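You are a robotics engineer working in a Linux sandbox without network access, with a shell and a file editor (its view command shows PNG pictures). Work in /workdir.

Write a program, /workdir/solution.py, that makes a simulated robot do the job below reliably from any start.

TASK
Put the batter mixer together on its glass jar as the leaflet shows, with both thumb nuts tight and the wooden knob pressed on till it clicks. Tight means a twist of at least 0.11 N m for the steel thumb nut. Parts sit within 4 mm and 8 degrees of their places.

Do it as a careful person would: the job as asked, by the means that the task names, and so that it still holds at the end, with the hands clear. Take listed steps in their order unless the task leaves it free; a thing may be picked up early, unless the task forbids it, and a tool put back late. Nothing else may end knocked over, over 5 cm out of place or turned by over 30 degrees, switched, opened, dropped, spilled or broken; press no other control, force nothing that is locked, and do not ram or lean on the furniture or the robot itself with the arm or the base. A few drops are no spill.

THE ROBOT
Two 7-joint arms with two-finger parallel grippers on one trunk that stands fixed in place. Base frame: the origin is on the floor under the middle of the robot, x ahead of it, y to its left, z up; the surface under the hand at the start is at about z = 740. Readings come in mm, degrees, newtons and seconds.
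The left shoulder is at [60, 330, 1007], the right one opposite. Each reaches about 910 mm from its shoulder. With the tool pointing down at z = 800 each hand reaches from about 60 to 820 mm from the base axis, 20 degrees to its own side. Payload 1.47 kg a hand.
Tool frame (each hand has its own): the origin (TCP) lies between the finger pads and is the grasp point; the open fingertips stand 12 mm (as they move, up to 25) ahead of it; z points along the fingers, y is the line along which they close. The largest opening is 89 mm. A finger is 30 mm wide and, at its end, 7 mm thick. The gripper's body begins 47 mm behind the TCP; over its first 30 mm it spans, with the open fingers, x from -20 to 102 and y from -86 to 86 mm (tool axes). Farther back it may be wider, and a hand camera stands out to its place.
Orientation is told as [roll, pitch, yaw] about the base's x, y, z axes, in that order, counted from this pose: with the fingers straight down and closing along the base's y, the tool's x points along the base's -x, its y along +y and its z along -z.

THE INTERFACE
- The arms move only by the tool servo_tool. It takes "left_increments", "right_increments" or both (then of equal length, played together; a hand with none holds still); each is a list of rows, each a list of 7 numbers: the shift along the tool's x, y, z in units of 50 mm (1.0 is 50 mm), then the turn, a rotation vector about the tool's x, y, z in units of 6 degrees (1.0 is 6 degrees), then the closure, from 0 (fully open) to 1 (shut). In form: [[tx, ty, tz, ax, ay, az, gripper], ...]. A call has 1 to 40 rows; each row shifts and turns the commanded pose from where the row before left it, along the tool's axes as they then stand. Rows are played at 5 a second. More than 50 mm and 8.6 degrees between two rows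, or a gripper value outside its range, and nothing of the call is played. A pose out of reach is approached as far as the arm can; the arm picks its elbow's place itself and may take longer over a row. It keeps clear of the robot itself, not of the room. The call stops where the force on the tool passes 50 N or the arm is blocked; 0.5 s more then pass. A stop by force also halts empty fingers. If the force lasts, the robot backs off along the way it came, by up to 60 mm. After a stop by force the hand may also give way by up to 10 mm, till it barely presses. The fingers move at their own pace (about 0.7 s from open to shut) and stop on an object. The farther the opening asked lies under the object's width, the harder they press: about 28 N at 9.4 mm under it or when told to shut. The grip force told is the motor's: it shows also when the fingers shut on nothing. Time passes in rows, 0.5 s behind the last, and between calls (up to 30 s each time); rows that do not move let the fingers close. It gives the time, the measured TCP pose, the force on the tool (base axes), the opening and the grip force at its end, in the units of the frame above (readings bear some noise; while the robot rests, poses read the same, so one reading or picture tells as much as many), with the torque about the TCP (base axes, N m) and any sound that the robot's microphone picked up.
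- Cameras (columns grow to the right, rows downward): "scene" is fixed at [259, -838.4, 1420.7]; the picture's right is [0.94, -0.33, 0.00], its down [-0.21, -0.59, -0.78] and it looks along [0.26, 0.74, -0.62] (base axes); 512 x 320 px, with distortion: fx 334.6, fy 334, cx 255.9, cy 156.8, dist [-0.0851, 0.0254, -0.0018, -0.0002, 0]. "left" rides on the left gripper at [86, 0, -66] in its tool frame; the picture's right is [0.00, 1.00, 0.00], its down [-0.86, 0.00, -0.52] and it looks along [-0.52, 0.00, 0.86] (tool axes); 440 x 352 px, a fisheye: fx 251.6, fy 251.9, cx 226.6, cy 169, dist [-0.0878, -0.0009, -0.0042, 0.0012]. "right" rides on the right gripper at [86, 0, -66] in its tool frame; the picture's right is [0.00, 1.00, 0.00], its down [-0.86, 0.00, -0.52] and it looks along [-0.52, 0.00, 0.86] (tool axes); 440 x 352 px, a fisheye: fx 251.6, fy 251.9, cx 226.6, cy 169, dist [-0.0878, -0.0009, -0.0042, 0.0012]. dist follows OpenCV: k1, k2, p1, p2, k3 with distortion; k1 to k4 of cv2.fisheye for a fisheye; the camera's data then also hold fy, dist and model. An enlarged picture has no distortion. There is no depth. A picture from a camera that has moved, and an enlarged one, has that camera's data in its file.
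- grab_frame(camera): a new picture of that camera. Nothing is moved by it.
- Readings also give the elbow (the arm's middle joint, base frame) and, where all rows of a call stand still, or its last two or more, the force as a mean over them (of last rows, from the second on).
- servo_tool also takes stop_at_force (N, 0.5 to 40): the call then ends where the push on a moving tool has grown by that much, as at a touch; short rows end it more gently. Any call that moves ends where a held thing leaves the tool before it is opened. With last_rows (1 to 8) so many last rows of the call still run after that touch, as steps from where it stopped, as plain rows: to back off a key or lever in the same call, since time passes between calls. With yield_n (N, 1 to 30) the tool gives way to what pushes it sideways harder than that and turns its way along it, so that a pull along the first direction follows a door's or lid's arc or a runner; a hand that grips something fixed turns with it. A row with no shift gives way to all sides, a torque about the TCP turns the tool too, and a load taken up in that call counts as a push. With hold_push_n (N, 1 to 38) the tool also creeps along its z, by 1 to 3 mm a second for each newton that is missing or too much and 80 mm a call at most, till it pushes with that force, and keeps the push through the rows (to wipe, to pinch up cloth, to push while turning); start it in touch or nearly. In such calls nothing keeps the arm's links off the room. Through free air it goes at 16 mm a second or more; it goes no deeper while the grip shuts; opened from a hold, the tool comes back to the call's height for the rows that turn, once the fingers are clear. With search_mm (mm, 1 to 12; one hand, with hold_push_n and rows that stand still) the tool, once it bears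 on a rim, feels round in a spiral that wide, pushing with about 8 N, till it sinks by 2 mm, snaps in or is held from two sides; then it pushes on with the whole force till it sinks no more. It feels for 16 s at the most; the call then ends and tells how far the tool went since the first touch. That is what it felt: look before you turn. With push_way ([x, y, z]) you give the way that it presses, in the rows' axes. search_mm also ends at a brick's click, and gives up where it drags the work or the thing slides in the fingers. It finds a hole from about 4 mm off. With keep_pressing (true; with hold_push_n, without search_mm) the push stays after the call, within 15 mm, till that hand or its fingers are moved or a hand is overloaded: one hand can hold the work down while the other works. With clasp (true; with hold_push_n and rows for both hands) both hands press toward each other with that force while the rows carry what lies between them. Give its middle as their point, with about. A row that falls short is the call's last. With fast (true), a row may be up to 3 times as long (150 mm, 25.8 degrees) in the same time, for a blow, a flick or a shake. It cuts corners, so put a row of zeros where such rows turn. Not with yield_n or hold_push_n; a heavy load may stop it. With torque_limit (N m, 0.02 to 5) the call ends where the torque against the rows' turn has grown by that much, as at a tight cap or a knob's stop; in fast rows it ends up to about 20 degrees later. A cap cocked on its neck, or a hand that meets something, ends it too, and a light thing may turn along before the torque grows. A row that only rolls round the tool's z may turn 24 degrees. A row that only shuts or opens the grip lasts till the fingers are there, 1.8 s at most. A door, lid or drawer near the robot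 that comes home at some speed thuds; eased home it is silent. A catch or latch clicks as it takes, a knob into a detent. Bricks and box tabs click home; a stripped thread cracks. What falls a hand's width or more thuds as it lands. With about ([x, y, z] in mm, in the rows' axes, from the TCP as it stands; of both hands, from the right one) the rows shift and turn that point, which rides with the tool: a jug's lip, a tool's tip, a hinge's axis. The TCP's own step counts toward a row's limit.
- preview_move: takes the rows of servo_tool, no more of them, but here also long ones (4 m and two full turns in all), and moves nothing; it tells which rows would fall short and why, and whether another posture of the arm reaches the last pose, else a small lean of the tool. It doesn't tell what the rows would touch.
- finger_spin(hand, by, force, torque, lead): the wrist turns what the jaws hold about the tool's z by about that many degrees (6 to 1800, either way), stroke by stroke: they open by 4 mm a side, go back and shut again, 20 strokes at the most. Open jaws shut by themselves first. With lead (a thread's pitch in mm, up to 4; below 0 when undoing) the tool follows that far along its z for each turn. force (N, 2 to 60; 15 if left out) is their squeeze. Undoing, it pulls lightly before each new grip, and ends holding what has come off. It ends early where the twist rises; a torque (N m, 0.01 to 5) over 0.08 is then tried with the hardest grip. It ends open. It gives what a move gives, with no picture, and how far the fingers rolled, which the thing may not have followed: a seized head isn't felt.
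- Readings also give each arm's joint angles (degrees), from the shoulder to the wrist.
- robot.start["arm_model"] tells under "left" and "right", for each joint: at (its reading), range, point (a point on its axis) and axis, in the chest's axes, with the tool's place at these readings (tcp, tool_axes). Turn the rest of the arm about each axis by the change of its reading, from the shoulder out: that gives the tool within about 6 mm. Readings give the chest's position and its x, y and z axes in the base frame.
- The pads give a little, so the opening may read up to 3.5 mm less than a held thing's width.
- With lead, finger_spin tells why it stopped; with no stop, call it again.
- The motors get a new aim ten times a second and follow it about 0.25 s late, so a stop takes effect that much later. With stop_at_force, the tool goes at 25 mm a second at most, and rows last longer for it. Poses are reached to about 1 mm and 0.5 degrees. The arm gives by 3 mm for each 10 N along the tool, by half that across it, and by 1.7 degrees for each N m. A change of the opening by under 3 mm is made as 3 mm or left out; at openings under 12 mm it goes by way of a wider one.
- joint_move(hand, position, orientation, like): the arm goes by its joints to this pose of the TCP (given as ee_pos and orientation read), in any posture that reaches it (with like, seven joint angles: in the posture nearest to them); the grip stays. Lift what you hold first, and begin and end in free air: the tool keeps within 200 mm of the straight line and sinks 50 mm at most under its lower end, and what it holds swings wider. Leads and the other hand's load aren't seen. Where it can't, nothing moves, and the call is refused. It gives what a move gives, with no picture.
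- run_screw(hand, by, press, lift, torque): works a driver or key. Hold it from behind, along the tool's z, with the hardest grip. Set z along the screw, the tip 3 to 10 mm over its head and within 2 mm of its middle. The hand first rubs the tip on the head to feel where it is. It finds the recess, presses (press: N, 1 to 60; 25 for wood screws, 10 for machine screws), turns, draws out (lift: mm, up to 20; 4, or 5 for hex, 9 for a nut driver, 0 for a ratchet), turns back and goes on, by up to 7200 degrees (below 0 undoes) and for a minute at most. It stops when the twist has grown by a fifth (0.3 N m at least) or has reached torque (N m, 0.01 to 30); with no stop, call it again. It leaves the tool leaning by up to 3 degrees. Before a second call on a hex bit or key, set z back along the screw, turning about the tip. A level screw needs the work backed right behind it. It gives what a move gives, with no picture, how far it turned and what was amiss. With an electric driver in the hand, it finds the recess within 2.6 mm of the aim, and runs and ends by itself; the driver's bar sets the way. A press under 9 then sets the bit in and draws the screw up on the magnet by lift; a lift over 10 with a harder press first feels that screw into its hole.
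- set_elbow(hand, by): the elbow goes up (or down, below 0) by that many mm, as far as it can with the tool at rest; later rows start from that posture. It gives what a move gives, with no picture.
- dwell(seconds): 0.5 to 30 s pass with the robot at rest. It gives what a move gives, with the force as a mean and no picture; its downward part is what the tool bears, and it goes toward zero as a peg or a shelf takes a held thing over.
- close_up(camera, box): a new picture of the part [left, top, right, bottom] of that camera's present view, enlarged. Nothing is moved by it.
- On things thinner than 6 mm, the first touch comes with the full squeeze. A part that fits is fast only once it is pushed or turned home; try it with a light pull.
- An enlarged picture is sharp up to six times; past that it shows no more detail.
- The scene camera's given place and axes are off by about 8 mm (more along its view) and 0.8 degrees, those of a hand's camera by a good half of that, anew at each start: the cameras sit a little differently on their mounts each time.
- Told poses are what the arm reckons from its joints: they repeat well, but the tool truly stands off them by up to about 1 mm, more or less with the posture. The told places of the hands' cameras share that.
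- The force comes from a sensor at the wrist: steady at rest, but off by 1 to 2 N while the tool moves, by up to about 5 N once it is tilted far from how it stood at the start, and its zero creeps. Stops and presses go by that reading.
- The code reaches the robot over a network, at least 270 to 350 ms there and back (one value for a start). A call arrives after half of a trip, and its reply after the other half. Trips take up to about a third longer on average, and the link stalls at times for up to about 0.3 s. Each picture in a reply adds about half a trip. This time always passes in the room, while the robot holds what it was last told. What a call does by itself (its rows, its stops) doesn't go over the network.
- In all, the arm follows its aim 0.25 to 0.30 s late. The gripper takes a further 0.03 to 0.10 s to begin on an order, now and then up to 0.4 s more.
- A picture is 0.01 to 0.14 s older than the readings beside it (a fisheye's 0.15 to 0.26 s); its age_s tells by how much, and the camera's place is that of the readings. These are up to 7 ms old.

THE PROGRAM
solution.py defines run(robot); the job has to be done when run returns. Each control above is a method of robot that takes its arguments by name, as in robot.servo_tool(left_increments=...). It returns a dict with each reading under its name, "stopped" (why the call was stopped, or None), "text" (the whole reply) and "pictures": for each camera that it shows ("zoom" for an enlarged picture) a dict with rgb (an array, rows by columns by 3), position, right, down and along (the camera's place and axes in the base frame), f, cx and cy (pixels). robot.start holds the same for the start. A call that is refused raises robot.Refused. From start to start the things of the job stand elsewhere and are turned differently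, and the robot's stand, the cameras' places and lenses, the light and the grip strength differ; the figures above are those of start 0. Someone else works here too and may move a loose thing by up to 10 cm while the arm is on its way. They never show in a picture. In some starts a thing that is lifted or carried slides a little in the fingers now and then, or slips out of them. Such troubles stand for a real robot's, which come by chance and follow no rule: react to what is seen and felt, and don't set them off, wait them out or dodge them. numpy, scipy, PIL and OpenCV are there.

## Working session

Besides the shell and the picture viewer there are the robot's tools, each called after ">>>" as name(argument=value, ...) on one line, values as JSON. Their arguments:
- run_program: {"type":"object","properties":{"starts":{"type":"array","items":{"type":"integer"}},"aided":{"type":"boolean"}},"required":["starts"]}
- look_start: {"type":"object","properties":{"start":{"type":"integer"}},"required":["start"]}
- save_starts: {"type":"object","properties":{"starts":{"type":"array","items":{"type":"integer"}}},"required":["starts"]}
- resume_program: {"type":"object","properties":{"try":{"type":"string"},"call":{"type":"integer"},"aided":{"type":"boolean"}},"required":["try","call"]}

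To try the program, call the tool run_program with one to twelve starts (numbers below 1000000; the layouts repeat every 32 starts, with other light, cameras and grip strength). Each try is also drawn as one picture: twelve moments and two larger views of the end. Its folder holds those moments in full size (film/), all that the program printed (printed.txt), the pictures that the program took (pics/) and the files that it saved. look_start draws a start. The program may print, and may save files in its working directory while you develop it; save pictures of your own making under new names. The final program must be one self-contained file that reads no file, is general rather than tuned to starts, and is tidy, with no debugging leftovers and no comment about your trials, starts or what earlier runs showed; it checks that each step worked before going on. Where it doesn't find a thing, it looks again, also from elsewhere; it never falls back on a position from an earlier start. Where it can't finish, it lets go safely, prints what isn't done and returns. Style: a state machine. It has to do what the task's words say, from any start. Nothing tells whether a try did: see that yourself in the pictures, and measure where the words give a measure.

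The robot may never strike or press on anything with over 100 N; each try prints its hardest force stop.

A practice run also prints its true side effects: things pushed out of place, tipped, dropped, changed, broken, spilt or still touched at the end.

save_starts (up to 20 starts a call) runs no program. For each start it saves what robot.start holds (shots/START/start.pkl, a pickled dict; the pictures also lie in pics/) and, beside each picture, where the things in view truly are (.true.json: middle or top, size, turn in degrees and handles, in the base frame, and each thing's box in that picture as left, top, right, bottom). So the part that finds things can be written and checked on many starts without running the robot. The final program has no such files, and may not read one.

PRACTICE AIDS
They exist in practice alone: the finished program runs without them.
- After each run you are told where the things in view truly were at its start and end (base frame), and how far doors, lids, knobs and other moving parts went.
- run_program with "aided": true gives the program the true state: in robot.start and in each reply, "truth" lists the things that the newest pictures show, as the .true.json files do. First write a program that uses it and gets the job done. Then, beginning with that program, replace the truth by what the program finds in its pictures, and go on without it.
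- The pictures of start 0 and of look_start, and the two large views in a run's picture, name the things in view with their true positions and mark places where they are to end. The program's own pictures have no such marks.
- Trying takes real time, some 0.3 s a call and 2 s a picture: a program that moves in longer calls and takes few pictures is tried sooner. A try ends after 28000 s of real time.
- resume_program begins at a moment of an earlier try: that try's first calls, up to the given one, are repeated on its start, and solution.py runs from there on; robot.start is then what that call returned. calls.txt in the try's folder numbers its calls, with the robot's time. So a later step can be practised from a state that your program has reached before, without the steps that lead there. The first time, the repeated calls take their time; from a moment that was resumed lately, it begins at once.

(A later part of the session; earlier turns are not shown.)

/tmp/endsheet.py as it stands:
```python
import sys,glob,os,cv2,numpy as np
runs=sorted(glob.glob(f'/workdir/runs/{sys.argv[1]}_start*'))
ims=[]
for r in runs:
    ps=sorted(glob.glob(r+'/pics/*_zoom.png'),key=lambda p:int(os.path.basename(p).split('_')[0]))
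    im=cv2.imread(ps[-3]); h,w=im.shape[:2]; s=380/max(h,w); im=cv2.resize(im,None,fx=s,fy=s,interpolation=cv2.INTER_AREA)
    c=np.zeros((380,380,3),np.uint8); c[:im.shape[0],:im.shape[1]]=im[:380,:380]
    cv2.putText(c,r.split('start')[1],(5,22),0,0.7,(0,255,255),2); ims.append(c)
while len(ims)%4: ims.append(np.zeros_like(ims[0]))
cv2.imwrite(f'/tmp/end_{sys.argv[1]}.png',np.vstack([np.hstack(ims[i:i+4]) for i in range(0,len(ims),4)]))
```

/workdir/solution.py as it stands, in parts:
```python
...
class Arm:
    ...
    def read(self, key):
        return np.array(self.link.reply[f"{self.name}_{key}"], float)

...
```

View /tmp/end_056.png

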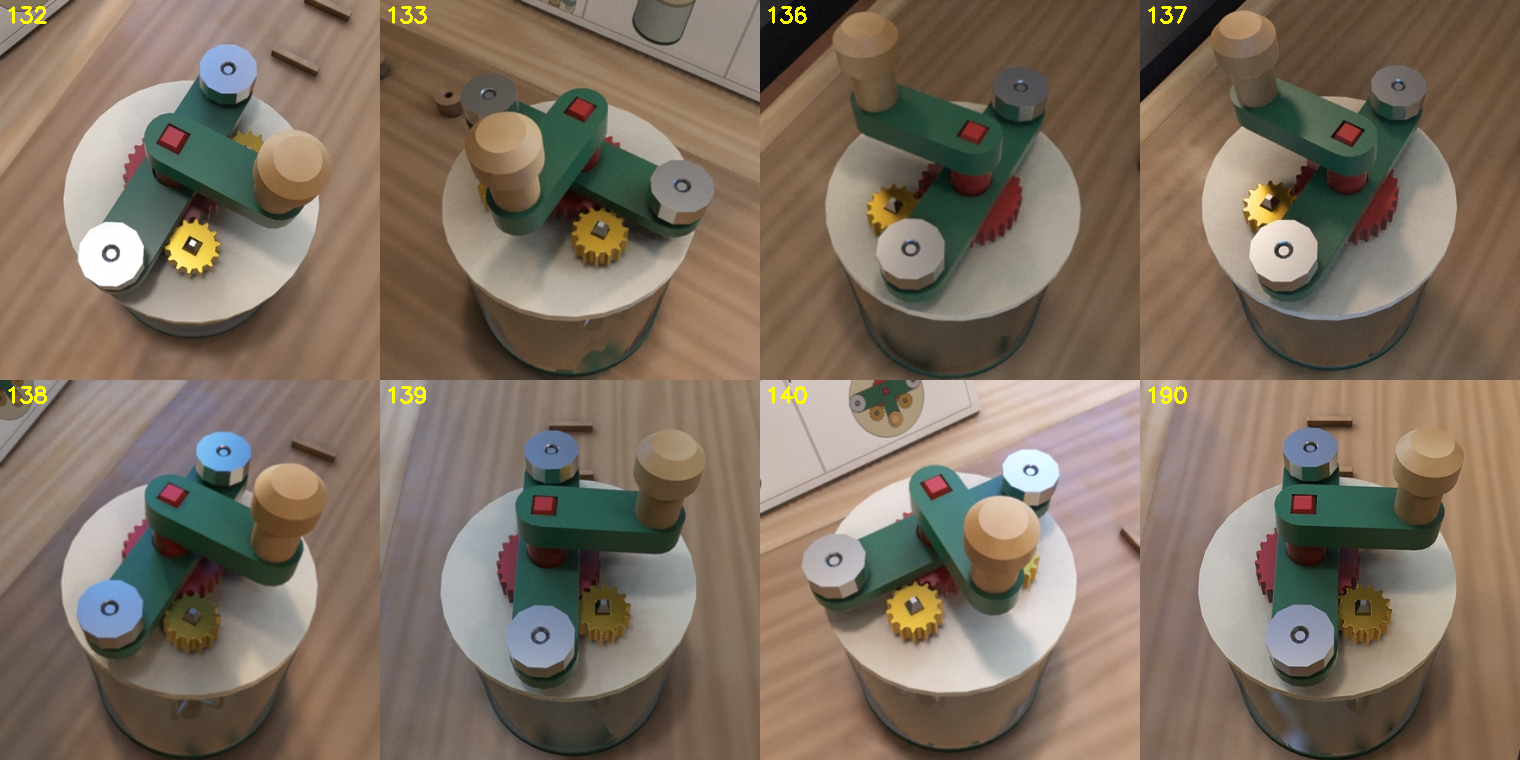

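>>> run_program(starts=[141,142,143,144,145,146,147,149])

```text
start 141: the program ran to its end; ended at 2294 s after 846 calls; force stops 0; side effects: none; picture: runs/057_start141/film.png
truly, at the start (base frame, mm): wire beater middle [398.0, 85.0, 767.0], turned -27.0 degrees; wire beater middle [633.0, 216.0, 771.0], turned -69.0 degrees; cream gear plate middle [678.0, 372.0, 775.0], turned -93.0 degrees; small brass gear middle [520.0, -108.0, 758.0], turned 36.0 degrees; small brass gear middle [697.0, 141.0, 758.0], turned -95.0 degrees; large red gear middle [673.0, -290.0, 779.0], turned -54.0 degrees; green bridge middle [570.0, -180.0, 764.0], turned -90.0 degrees; green crank middle [402.0, -3.0, 767.0], turned -47.0 degrees; steel thumb nut middle [542.0, -292.0, 759.0], turned 47.0 degrees; steel thumb nut middle [367.0, -272.0, 752.0], turned 97.0 degrees; wooden crank knob middle [675.0, -34.0, 764.0], turned -101.0 degrees; glass mixer jar middle [565.0, 20.0, 807.0], turned -90.0 degrees; oak parts board middle [545.0, 20.0, 754.0], turned -90.0 degrees
truly, at the end (base frame, mm): wire beater middle [551.0, 46.0, 823.0], turned 91.0 degrees; wire beater middle [551.0, -6.0, 823.0], turned -90.0 degrees; cream gear plate middle [568.0, 19.0, 879.0], turned -90.0 degrees; small brass gear middle [552.0, -6.0, 874.0], turned -90.0 degrees; small brass gear middle [552.0, 46.0, 874.0], turned 0.0 degrees; large red gear middle [577.0, 20.0, 895.0], turned -1.0 degrees; green bridge middle [577.0, 20.0, 885.0], turned -90.0 degrees; green crank middle [554.0, 20.0, 920.0], turned 179.0 degrees; steel thumb nut middle [577.0, 70.0, 896.0], turned 73.0 degrees; steel thumb nut middle [577.0, -30.0, 896.0], turned -166.0 degrees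; wooden crank knob middle [530.0, 21.0, 936.0], turned 69.0 degrees
beater 1: in place
beater 2: in place
plate: the plate slipped out of the fingers
plate: in place
brass gear 1: in place
brass gear 2: the brass gear has shifted
brass gear 2: in place
red gear: in place
bridge: in place
thumb nut 1: in place
thumb nut 2: in place
crank: in place
knob: in place
The mixer is put together.

start 142: the program ran to its end; ended at 2095 s after 763 calls; force stops 0; side effects: none; picture: runs/057_start142/film.png
truly, at the start (base frame, mm): wire beater middle [586.0, 165.0, 771.0], turned -40.0 degrees; wire beater middle [577.0, 296.0, 770.0], turned 74.0 degrees; cream gear plate middle [373.0, 336.0, 775.0], turned -32.0 degrees; small brass gear middle [629.0, -279.0, 746.0], turned -130.0 degrees; small brass gear middle [600.0, -132.0, 758.0], turned 38.0 degrees; large red gear middle [362.0, -244.0, 779.0], turned 165.0 degrees; green bridge middle [470.0, -130.0, 764.0], turned -90.0 degrees; green crank middle [317.0, 187.0, 767.0], turned -25.0 degrees; steel thumb nut middle [368.0, -318.0, 759.0], turned 27.0 degrees; steel thumb nut middle [427.0, -321.0, 759.0], turned -16.0 degrees; wooden crank knob middle [268.0, 1.0, 759.0], turned 147.0 degrees; glass mixer jar middle [465.0, 70.0, 807.0], turned -90.0 degrees; oak parts board middle [445.0, 70.0, 754.0], turned -90.0 degrees
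truly, at the end (base frame, mm): wire beater middle [452.0, 96.0, 823.0], turned -180.0 degrees; wire beater middle [452.0, 44.0, 823.0], turned -180.0 degrees; cream gear plate middle [469.0, 70.0, 879.0], turned -90.0 degrees; small brass gear middle [452.0, 43.0, 874.0], turned -179.0 degrees; small brass gear middle [452.0, 96.0, 874.0], turned 0.0 degrees; large red gear middle [478.0, 70.0, 895.0], turned 179.0 degrees; green bridge middle [477.0, 71.0, 885.0], turned 90.0 degrees; green crank middle [454.0, 70.0, 920.0], turned 179.0 degrees; steel thumb nut middle [477.0, 120.0, 896.0], turned -17.0 degrees; steel thumb nut middle [478.0, 20.0, 896.0], turned 43.0 degrees; wooden crank knob middle [431.0, 70.0, 936.0], turned 162.0 degrees; pot stand frame middle [555.0, -765.0, 749.0], turned -90.0 degrees
beater 1: in place
beater 2: the fingers met something beside the beater
beater 2: in place
plate: in place
brass gear 1: in place
brass gear 2: in place
red gear: in place
bridge: in place
thumb nut 1: in place
thumb nut 2: in place
crank: in place
knob: in place
The mixer is put together.

start 143: the program ran to its end; ended at 1924 s after 726 calls; force stops 0; side effects: none; picture: runs/057_start143/film.png
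truly, at the start (base frame, mm): wire beater middle [639.0, 325.0, 771.0], turned 153.0 degrees; wire beater middle [691.0, -14.0, 767.0], turned 81.0 degrees; cream gear plate middle [511.0, 202.0, 775.0], turned -113.0 degrees; small brass gear middle [742.0, -356.0, 746.0], turned -82.0 degrees; small brass gear middle [602.0, 82.0, 758.0], turned -78.0 degrees; large red gear middle [398.0, -384.0, 779.0], turned 175.0 degrees; green bridge middle [570.0, -230.0, 764.0], turned -90.0 degrees; green crank middle [409.0, -233.0, 767.0], turned 176.0 degrees; steel thumb nut middle [506.0, -428.0, 759.0], turned 52.0 degrees; steel thumb nut middle [589.0, -371.0, 759.0], turned 72.0 degrees; wooden crank knob middle [416.0, -152.0, 764.0], turned -174.0 degrees; glass mixer jar middle [565.0, -30.0, 807.0], turned -90.0 degrees; oak parts board middle [545.0, -30.0, 754.0], turned -90.0 degrees
truly, at the end (base frame, mm): wire beater middle [551.0, -56.0, 823.0], turned -90.0 degrees; wire beater middle [552.0, -4.0, 823.0], turned -90.0 degrees; cream gear plate middle [568.0, -30.0, 879.0], turned -90.0 degrees; small brass gear middle [553.0, -56.0, 874.0], turned 90.0 degrees; small brass gear middle [553.0, -4.0, 874.0], turned -179.0 degrees; large red gear middle [577.0, -30.0, 895.0], turned 177.0 degrees; green bridge middle [577.0, -30.0, 885.0], turned -90.0 degrees; green crank middle [554.0, -30.0, 921.0], turned 177.0 degrees; steel thumb nut middle [577.0, -80.0, 896.0], turned 44.0 degrees; steel thumb nut middle [577.0, 20.0, 896.0], turned 103.0 degrees; wooden crank knob middle [530.0, -29.0, 937.0], turned 161.0 degrees
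beater 1: in place
beater 2: in place
plate: in place
brass gear 1: in place
brass gear 2: in place
red gear: in place
bridge: in place
thumb nut 1: in place
thumb nut 2: in place
crank: in place
knob: in place
The mixer is put together.

start 144: the program ran to its end; ended at 2077 s after 744 calls; force stops 0; side effects: none; picture: runs/057_start144/film.png
truly, at the start (base frame, mm): wire beater middle [717.0, 75.0, 760.0], turned 178.0 degrees; wire beater middle [610.0, 260.0, 771.0], turned -15.0 degrees; cream gear plate middle [410.0, 274.0, 775.0], turned 98.0 degrees; small brass gear middle [570.0, 145.0, 758.0], turned 149.0 degrees; small brass gear middle [664.0, 44.0, 758.0], turned 94.0 degrees; large red gear middle [688.0, -334.0, 779.0], turned -117.0 degrees; green bridge middle [570.0, -180.0, 764.0], turned -90.0 degrees; green crank middle [405.0, -150.0, 767.0], turned -1.0 degrees; steel thumb nut middle [463.0, -362.0, 759.0], turned -106.0 degrees; steel thumb nut middle [362.0, -277.0, 754.0], turned -83.0 degrees; wooden crank knob middle [711.0, -177.0, 764.0], turned -26.0 degrees; glass mixer jar middle [565.0, 20.0, 807.0], turned -90.0 degrees; oak parts board middle [545.0, 20.0, 754.0], turned -90.0 degrees
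truly, at the end (base frame, mm): wire beater middle [551.0, -7.0, 823.0], turned 90.0 degrees; wire beater middle [551.0, 45.0, 823.0], turned 0.0 degrees; cream gear plate middle [568.0, 19.0, 879.0], turned -89.0 degrees; small brass gear middle [551.0, 45.0, 874.0], turned -90.0 degrees; small brass gear middle [552.0, -7.0, 874.0], turned -179.0 degrees; large red gear middle [577.0, 19.0, 895.0], turned -88.0 degrees; green bridge middle [577.0, 20.0, 885.0], turned -90.0 degrees; green crank middle [553.0, 18.0, 920.0], turned -178.0 degrees; steel thumb nut middle [576.0, 69.0, 896.0], turned -98.0 degrees; steel thumb nut middle [577.0, -31.0, 896.0], turned -104.0 degrees; wooden crank knob middle [530.0, 18.0, 936.0], turned 0.0 degrees
beater 1: in place
beater 2: in place
plate: in place
brass gear 1: in place
brass gear 2: in place
red gear: in place
bridge: in place
thumb nut 1: in place
thumb nut 2: in place
crank: in place
knob: in place
The mixer is put together.

start 145: the program ran to its end; ended at 2085 s after 769 calls; force stops 0; side effects: none; picture: runs/057_start145/film.png
truly, at the start (base frame, mm): wire beater middle [716.0, 127.0, 771.0], turned 26.0 degrees; wire beater middle [730.0, 302.0, 767.0], turned -144.0 degrees; cream gear plate middle [487.0, 189.0, 775.0], turned 149.0 degrees; small brass gear middle [753.0, 1.0, 758.0], turned -128.0 degrees; small brass gear middle [707.0, -32.0, 758.0], turned 170.0 degrees; large red gear middle [695.0, -375.0, 779.0], turned 55.0 degrees; green bridge middle [620.0, -180.0, 764.0], turned -90.0 degrees; green crank middle [444.0, 40.0, 767.0], turned -134.0 degrees; steel thumb nut middle [542.0, -346.0, 759.0], turned 116.0 degrees; steel thumb nut middle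 [561.0, -397.0, 759.0], turned -8.0 degrees; wooden crank knob middle [531.0, -255.0, 764.0], turned -122.0 degrees; glass mixer jar middle [615.0, 20.0, 807.0], turned -90.0 degrees; oak parts board middle [595.0, 20.0, 754.0], turned -90.0 degrees
truly, at the end (base frame, mm): wire beater middle [601.0, 46.0, 823.0], turned 90.0 degrees; wire beater middle [601.0, -6.0, 823.0], turned -91.0 degrees; cream gear plate middle [618.0, 19.0, 879.0], turned -90.0 degrees; small brass gear middle [601.0, -7.0, 874.0], turned -180.0 degrees; small brass gear middle [602.0, 45.0, 874.0], turned 90.0 degrees; large red gear middle [626.0, 19.0, 895.0], turned -180.0 degrees; green bridge middle [627.0, 20.0, 885.0], turned 90.0 degrees; green crank middle [603.0, 20.0, 920.0], turned -180.0 degrees; steel thumb nut middle [627.0, 69.0, 896.0], turned 133.0 degrees; steel thumb nut middle [627.0, -31.0, 896.0], turned -45.0 degrees; wooden crank knob middle [579.0, 20.0, 936.0], turned -48.0 degrees
beater 1: in place
beater 2: in place
plate: in place
brass gear 1: in place
brass gear 2: in place
red gear: in place
bridge: in place
thumb nut 1: in place
thumb nut 2: in place
crank: in place
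knob: the crank stood 3 degrees off and had to be turned back
knob: in place
The mixer is put together.

start 146: the program ran to its end; ended at 1966 s after 697 calls; force stops 0; side effects: none; picture: runs/057_start146/film.png
truly, at the start (base frame, mm): wire beater middle [519.0, 255.0, 771.0], turned 70.0 degrees; wire beater middle [409.0, 244.0, 771.0], turned 12.0 degrees; cream gear plate middle [445.0, 118.0, 775.0], turned -178.0 degrees; small brass gear middle [473.0, -171.0, 758.0], turned -34.0 degrees; small brass gear middle [330.0, -216.0, 758.0], turned -137.0 degrees; large red gear middle [393.0, -362.0, 779.0], turned -165.0 degrees; green bridge middle [520.0, -230.0, 764.0], turned -90.0 degrees; green crank middle [359.0, -125.0, 767.0], turned -166.0 degrees; steel thumb nut middle [449.0, -353.0, 759.0], turned -89.0 degrees; steel thumb nut middle [591.0, -423.0, 759.0], turned -70.0 degrees; wooden crank knob middle [341.0, -265.0, 764.0], turned 34.0 degrees; glass mixer jar middle [515.0, -30.0, 807.0], turned -90.0 degrees; oak parts board middle [495.0, -30.0, 754.0], turned -90.0 degrees
truly, at the end (base frame, mm): wire beater middle [501.0, -56.0, 823.0], turned -90.0 degrees; wire beater middle [501.0, -4.0, 823.0], turned -180.0 degrees; cream gear plate middle [517.0, -30.0, 879.0], turned -91.0 degrees; small brass gear middle [502.0, -4.0, 874.0], turned -1.0 degrees; small brass gear middle [501.0, -56.0, 874.0], turned -90.0 degrees; large red gear middle [527.0, -31.0, 895.0], turned -1.0 degrees; green bridge middle [526.0, -30.0, 885.0], turned -91.0 degrees; green crank middle [503.0, -31.0, 921.0], turned 179.0 degrees; steel thumb nut middle [527.0, 19.0, 896.0], turned -78.0 degrees; steel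 thumb nut middle [526.0, -81.0, 896.0], turned -15.0 degrees; wooden crank knob middle [479.0, -31.0, 936.0], turned 82.0 degrees
beater 1: in place
beater 2: in place
plate: in place
brass gear 1: in place
brass gear 2: in place
red gear: in place
bridge: in place
thumb nut 1: in place
thumb nut 2: in place
crank: in place
knob: in place
The mixer is put together.

start 147: the program ran to its end; ended at 2498 s after 950 calls; force stops 0; side effects: none; picture: runs/057_start147/film.png
truly, at the start (base frame, mm): wire beater middle [619.0, 199.0, 771.0], turned -13.0 degrees; wire beater middle [606.0, 381.0, 771.0], turned 171.0 degrees; cream gear plate middle [459.0, 302.0, 775.0], turned -50.0 degrees; small brass gear middle [601.0, 110.0, 758.0], turned 25.0 degrees; small brass gear middle [690.0, 101.0, 758.0], turned 96.0 degrees; large red gear middle [675.0, -344.0, 779.0], turned -87.0 degrees; green bridge middle [570.0, -180.0, 764.0], turned -90.0 degrees; green crank middle [453.0, -161.0, 767.0], turned 85.0 degrees; steel thumb nut middle [602.0, -378.0, 759.0], turned 36.0 degrees; steel thumb nut middle [536.0, -359.0, 759.0], turned 135.0 degrees; wooden crank knob middle [765.0, -262.0, 752.0], turned 140.0 degrees; glass mixer jar middle [565.0, 20.0, 807.0], turned -90.0 degrees; oak parts board middle [545.0, 20.0, 754.0], turned -90.0 degrees
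truly, at the end (base frame, mm): wire beater middle [551.0, 47.0, 823.0], turned 90.0 degrees; wire beater middle [551.0, -6.0, 823.0], turned -91.0 degrees; cream gear plate middle [568.0, 20.0, 879.0], turned -90.0 degrees; small brass gear middle [551.0, 47.0, 874.0], turned 0.0 degrees; small brass gear middle [552.0, -6.0, 874.0], turned 90.0 degrees; large red gear middle [577.0, 20.0, 895.0], turned -89.0 degrees; green bridge middle [577.0, 21.0, 885.0], turned -90.0 degrees; green crank middle [553.0, 20.0, 920.0], turned -179.0 degrees; steel thumb nut middle [577.0, 70.0, 896.0], turned 101.0 degrees; steel thumb nut middle [577.0, -30.0, 896.0], turned 104.0 degrees; wooden crank knob middle [530.0, 19.0, 936.0], turned -94.0 degrees
beater 1: in place
beater 2: in place
plate: in place
brass gear 1: no grasp reaches the brass gear
brass gear 1: in place
brass gear 2: in place
red gear: in place
bridge: in place
thumb nut 1: the thumb nut slipped out of the fingers
thumb nut 1: in place
thumb nut 2: the thumb nut slipped out of the fingers
thumb nut 2: in place
crank: in place
knob: the crank stood 3 degrees off and had to be turned back
knob: in place
The mixer is put together.

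start 149: the program ran to its end; ended at 2458 s after 945 calls; force stops 0; side effects: none; picture: runs/057_start149/film.png
truly, at the start (base frame, mm): wire beater middle [630.0, 132.0, 756.0], turned -137.0 degrees; wire beater middle [551.0, 339.0, 771.0], turned 71.0 degrees; cream gear plate middle [309.0, 125.0, 775.0], turned -96.0 degrees; small brass gear middle [602.0, -152.0, 758.0], turned -95.0 degrees; small brass gear middle [581.0, -34.0, 758.0], turned -9.0 degrees; large red gear middle [480.0, -296.0, 779.0], turned 121.0 degrees; green bridge middle [470.0, -180.0, 764.0], turned -90.0 degrees; green crank middle [314.0, -169.0, 767.0], turned -5.0 degrees; steel thumb nut middle [355.0, -293.0, 759.0], turned -89.0 degrees; steel thumb nut middle [573.0, -310.0, 759.0], turned 3.0 degrees; wooden crank knob middle [289.0, -251.0, 764.0], turned -171.0 degrees; glass mixer jar middle [465.0, 20.0, 807.0], turned -90.0 degrees; oak parts board middle [445.0, 20.0, 754.0], turned -90.0 degrees; leaflet middle [790.0, 24.0, 873.0], turned -92.0 degrees
truly, at the end (base frame, mm): wire beater middle [451.0, 46.0, 823.0], turned -1.0 degrees; wire beater middle [451.0, -6.0, 823.0], turned -90.0 degrees; cream gear plate middle [468.0, 20.0, 879.0], turned -89.0 degrees; small brass gear middle [452.0, -6.0, 874.0], turned 91.0 degrees; small brass gear middle [451.0, 46.0, 874.0], turned -90.0 degrees; large red gear middle [477.0, 20.0, 895.0], turned -93.0 degrees; green bridge middle [477.0, 20.0, 885.0], turned 91.0 degrees; green crank middle [454.0, 21.0, 921.0], turned 177.0 degrees; steel thumb nut middle [476.0, 70.0, 896.0], turned -106.0 degrees; steel thumb nut middle [478.0, -30.0, 896.0], turned 15.0 degrees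; wooden crank knob middle [430.0, 21.0, 937.0], turned 92.0 degrees
beater 1: in place
beater 2: in place
plate: in place
brass gear 1: in place
brass gear 2: no grasp reaches the brass gear
brass gear 2: the brass gear slipped out of the fingers
brass gear 2: in place
red gear: in place
bridge: in place
thumb nut 1: the thumb nut slipped out of the fingers
thumb nut 1: in place
thumb nut 2: in place
crank: in place
knob: the knob slipped out of the fingers
knob: in place
The mixer is put together.
```

```bash
cd /workdir && md5sum solution.py && wc -l solution.py && python3 -c "import ast;ast.parse(open('solution.py').read());print('parses')" && python3 /tmp/endsheet.py 057; ls -la /tmp/end_057.png
```

```text
a26cfc91fba226f9de47459bdb6c3367  solution.py
2543 solution.py
parses
-rw-r--r-- 1 agent agent 1479919 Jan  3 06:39 /tmp/end_057.png
```

View /tmp/end_057.png

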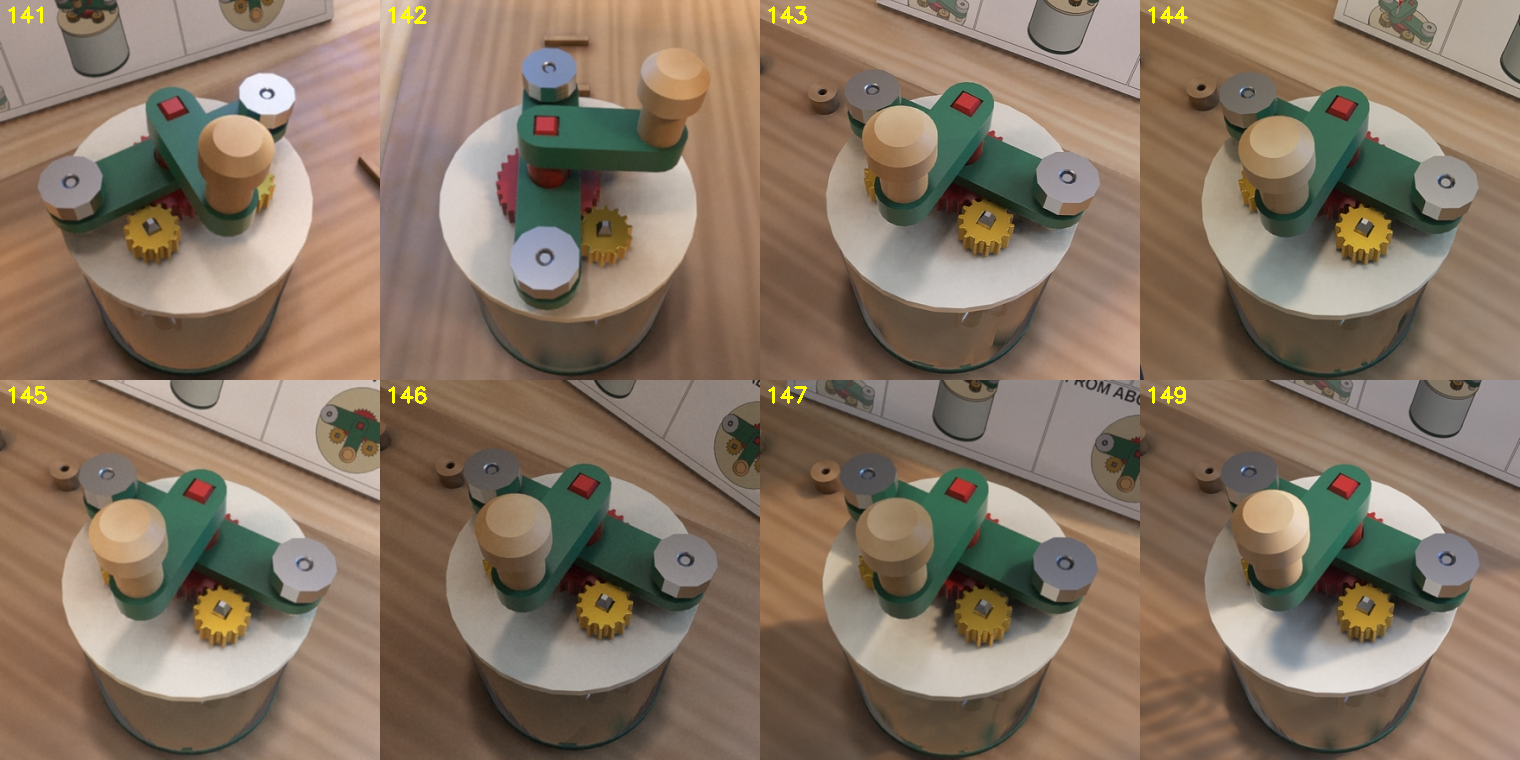

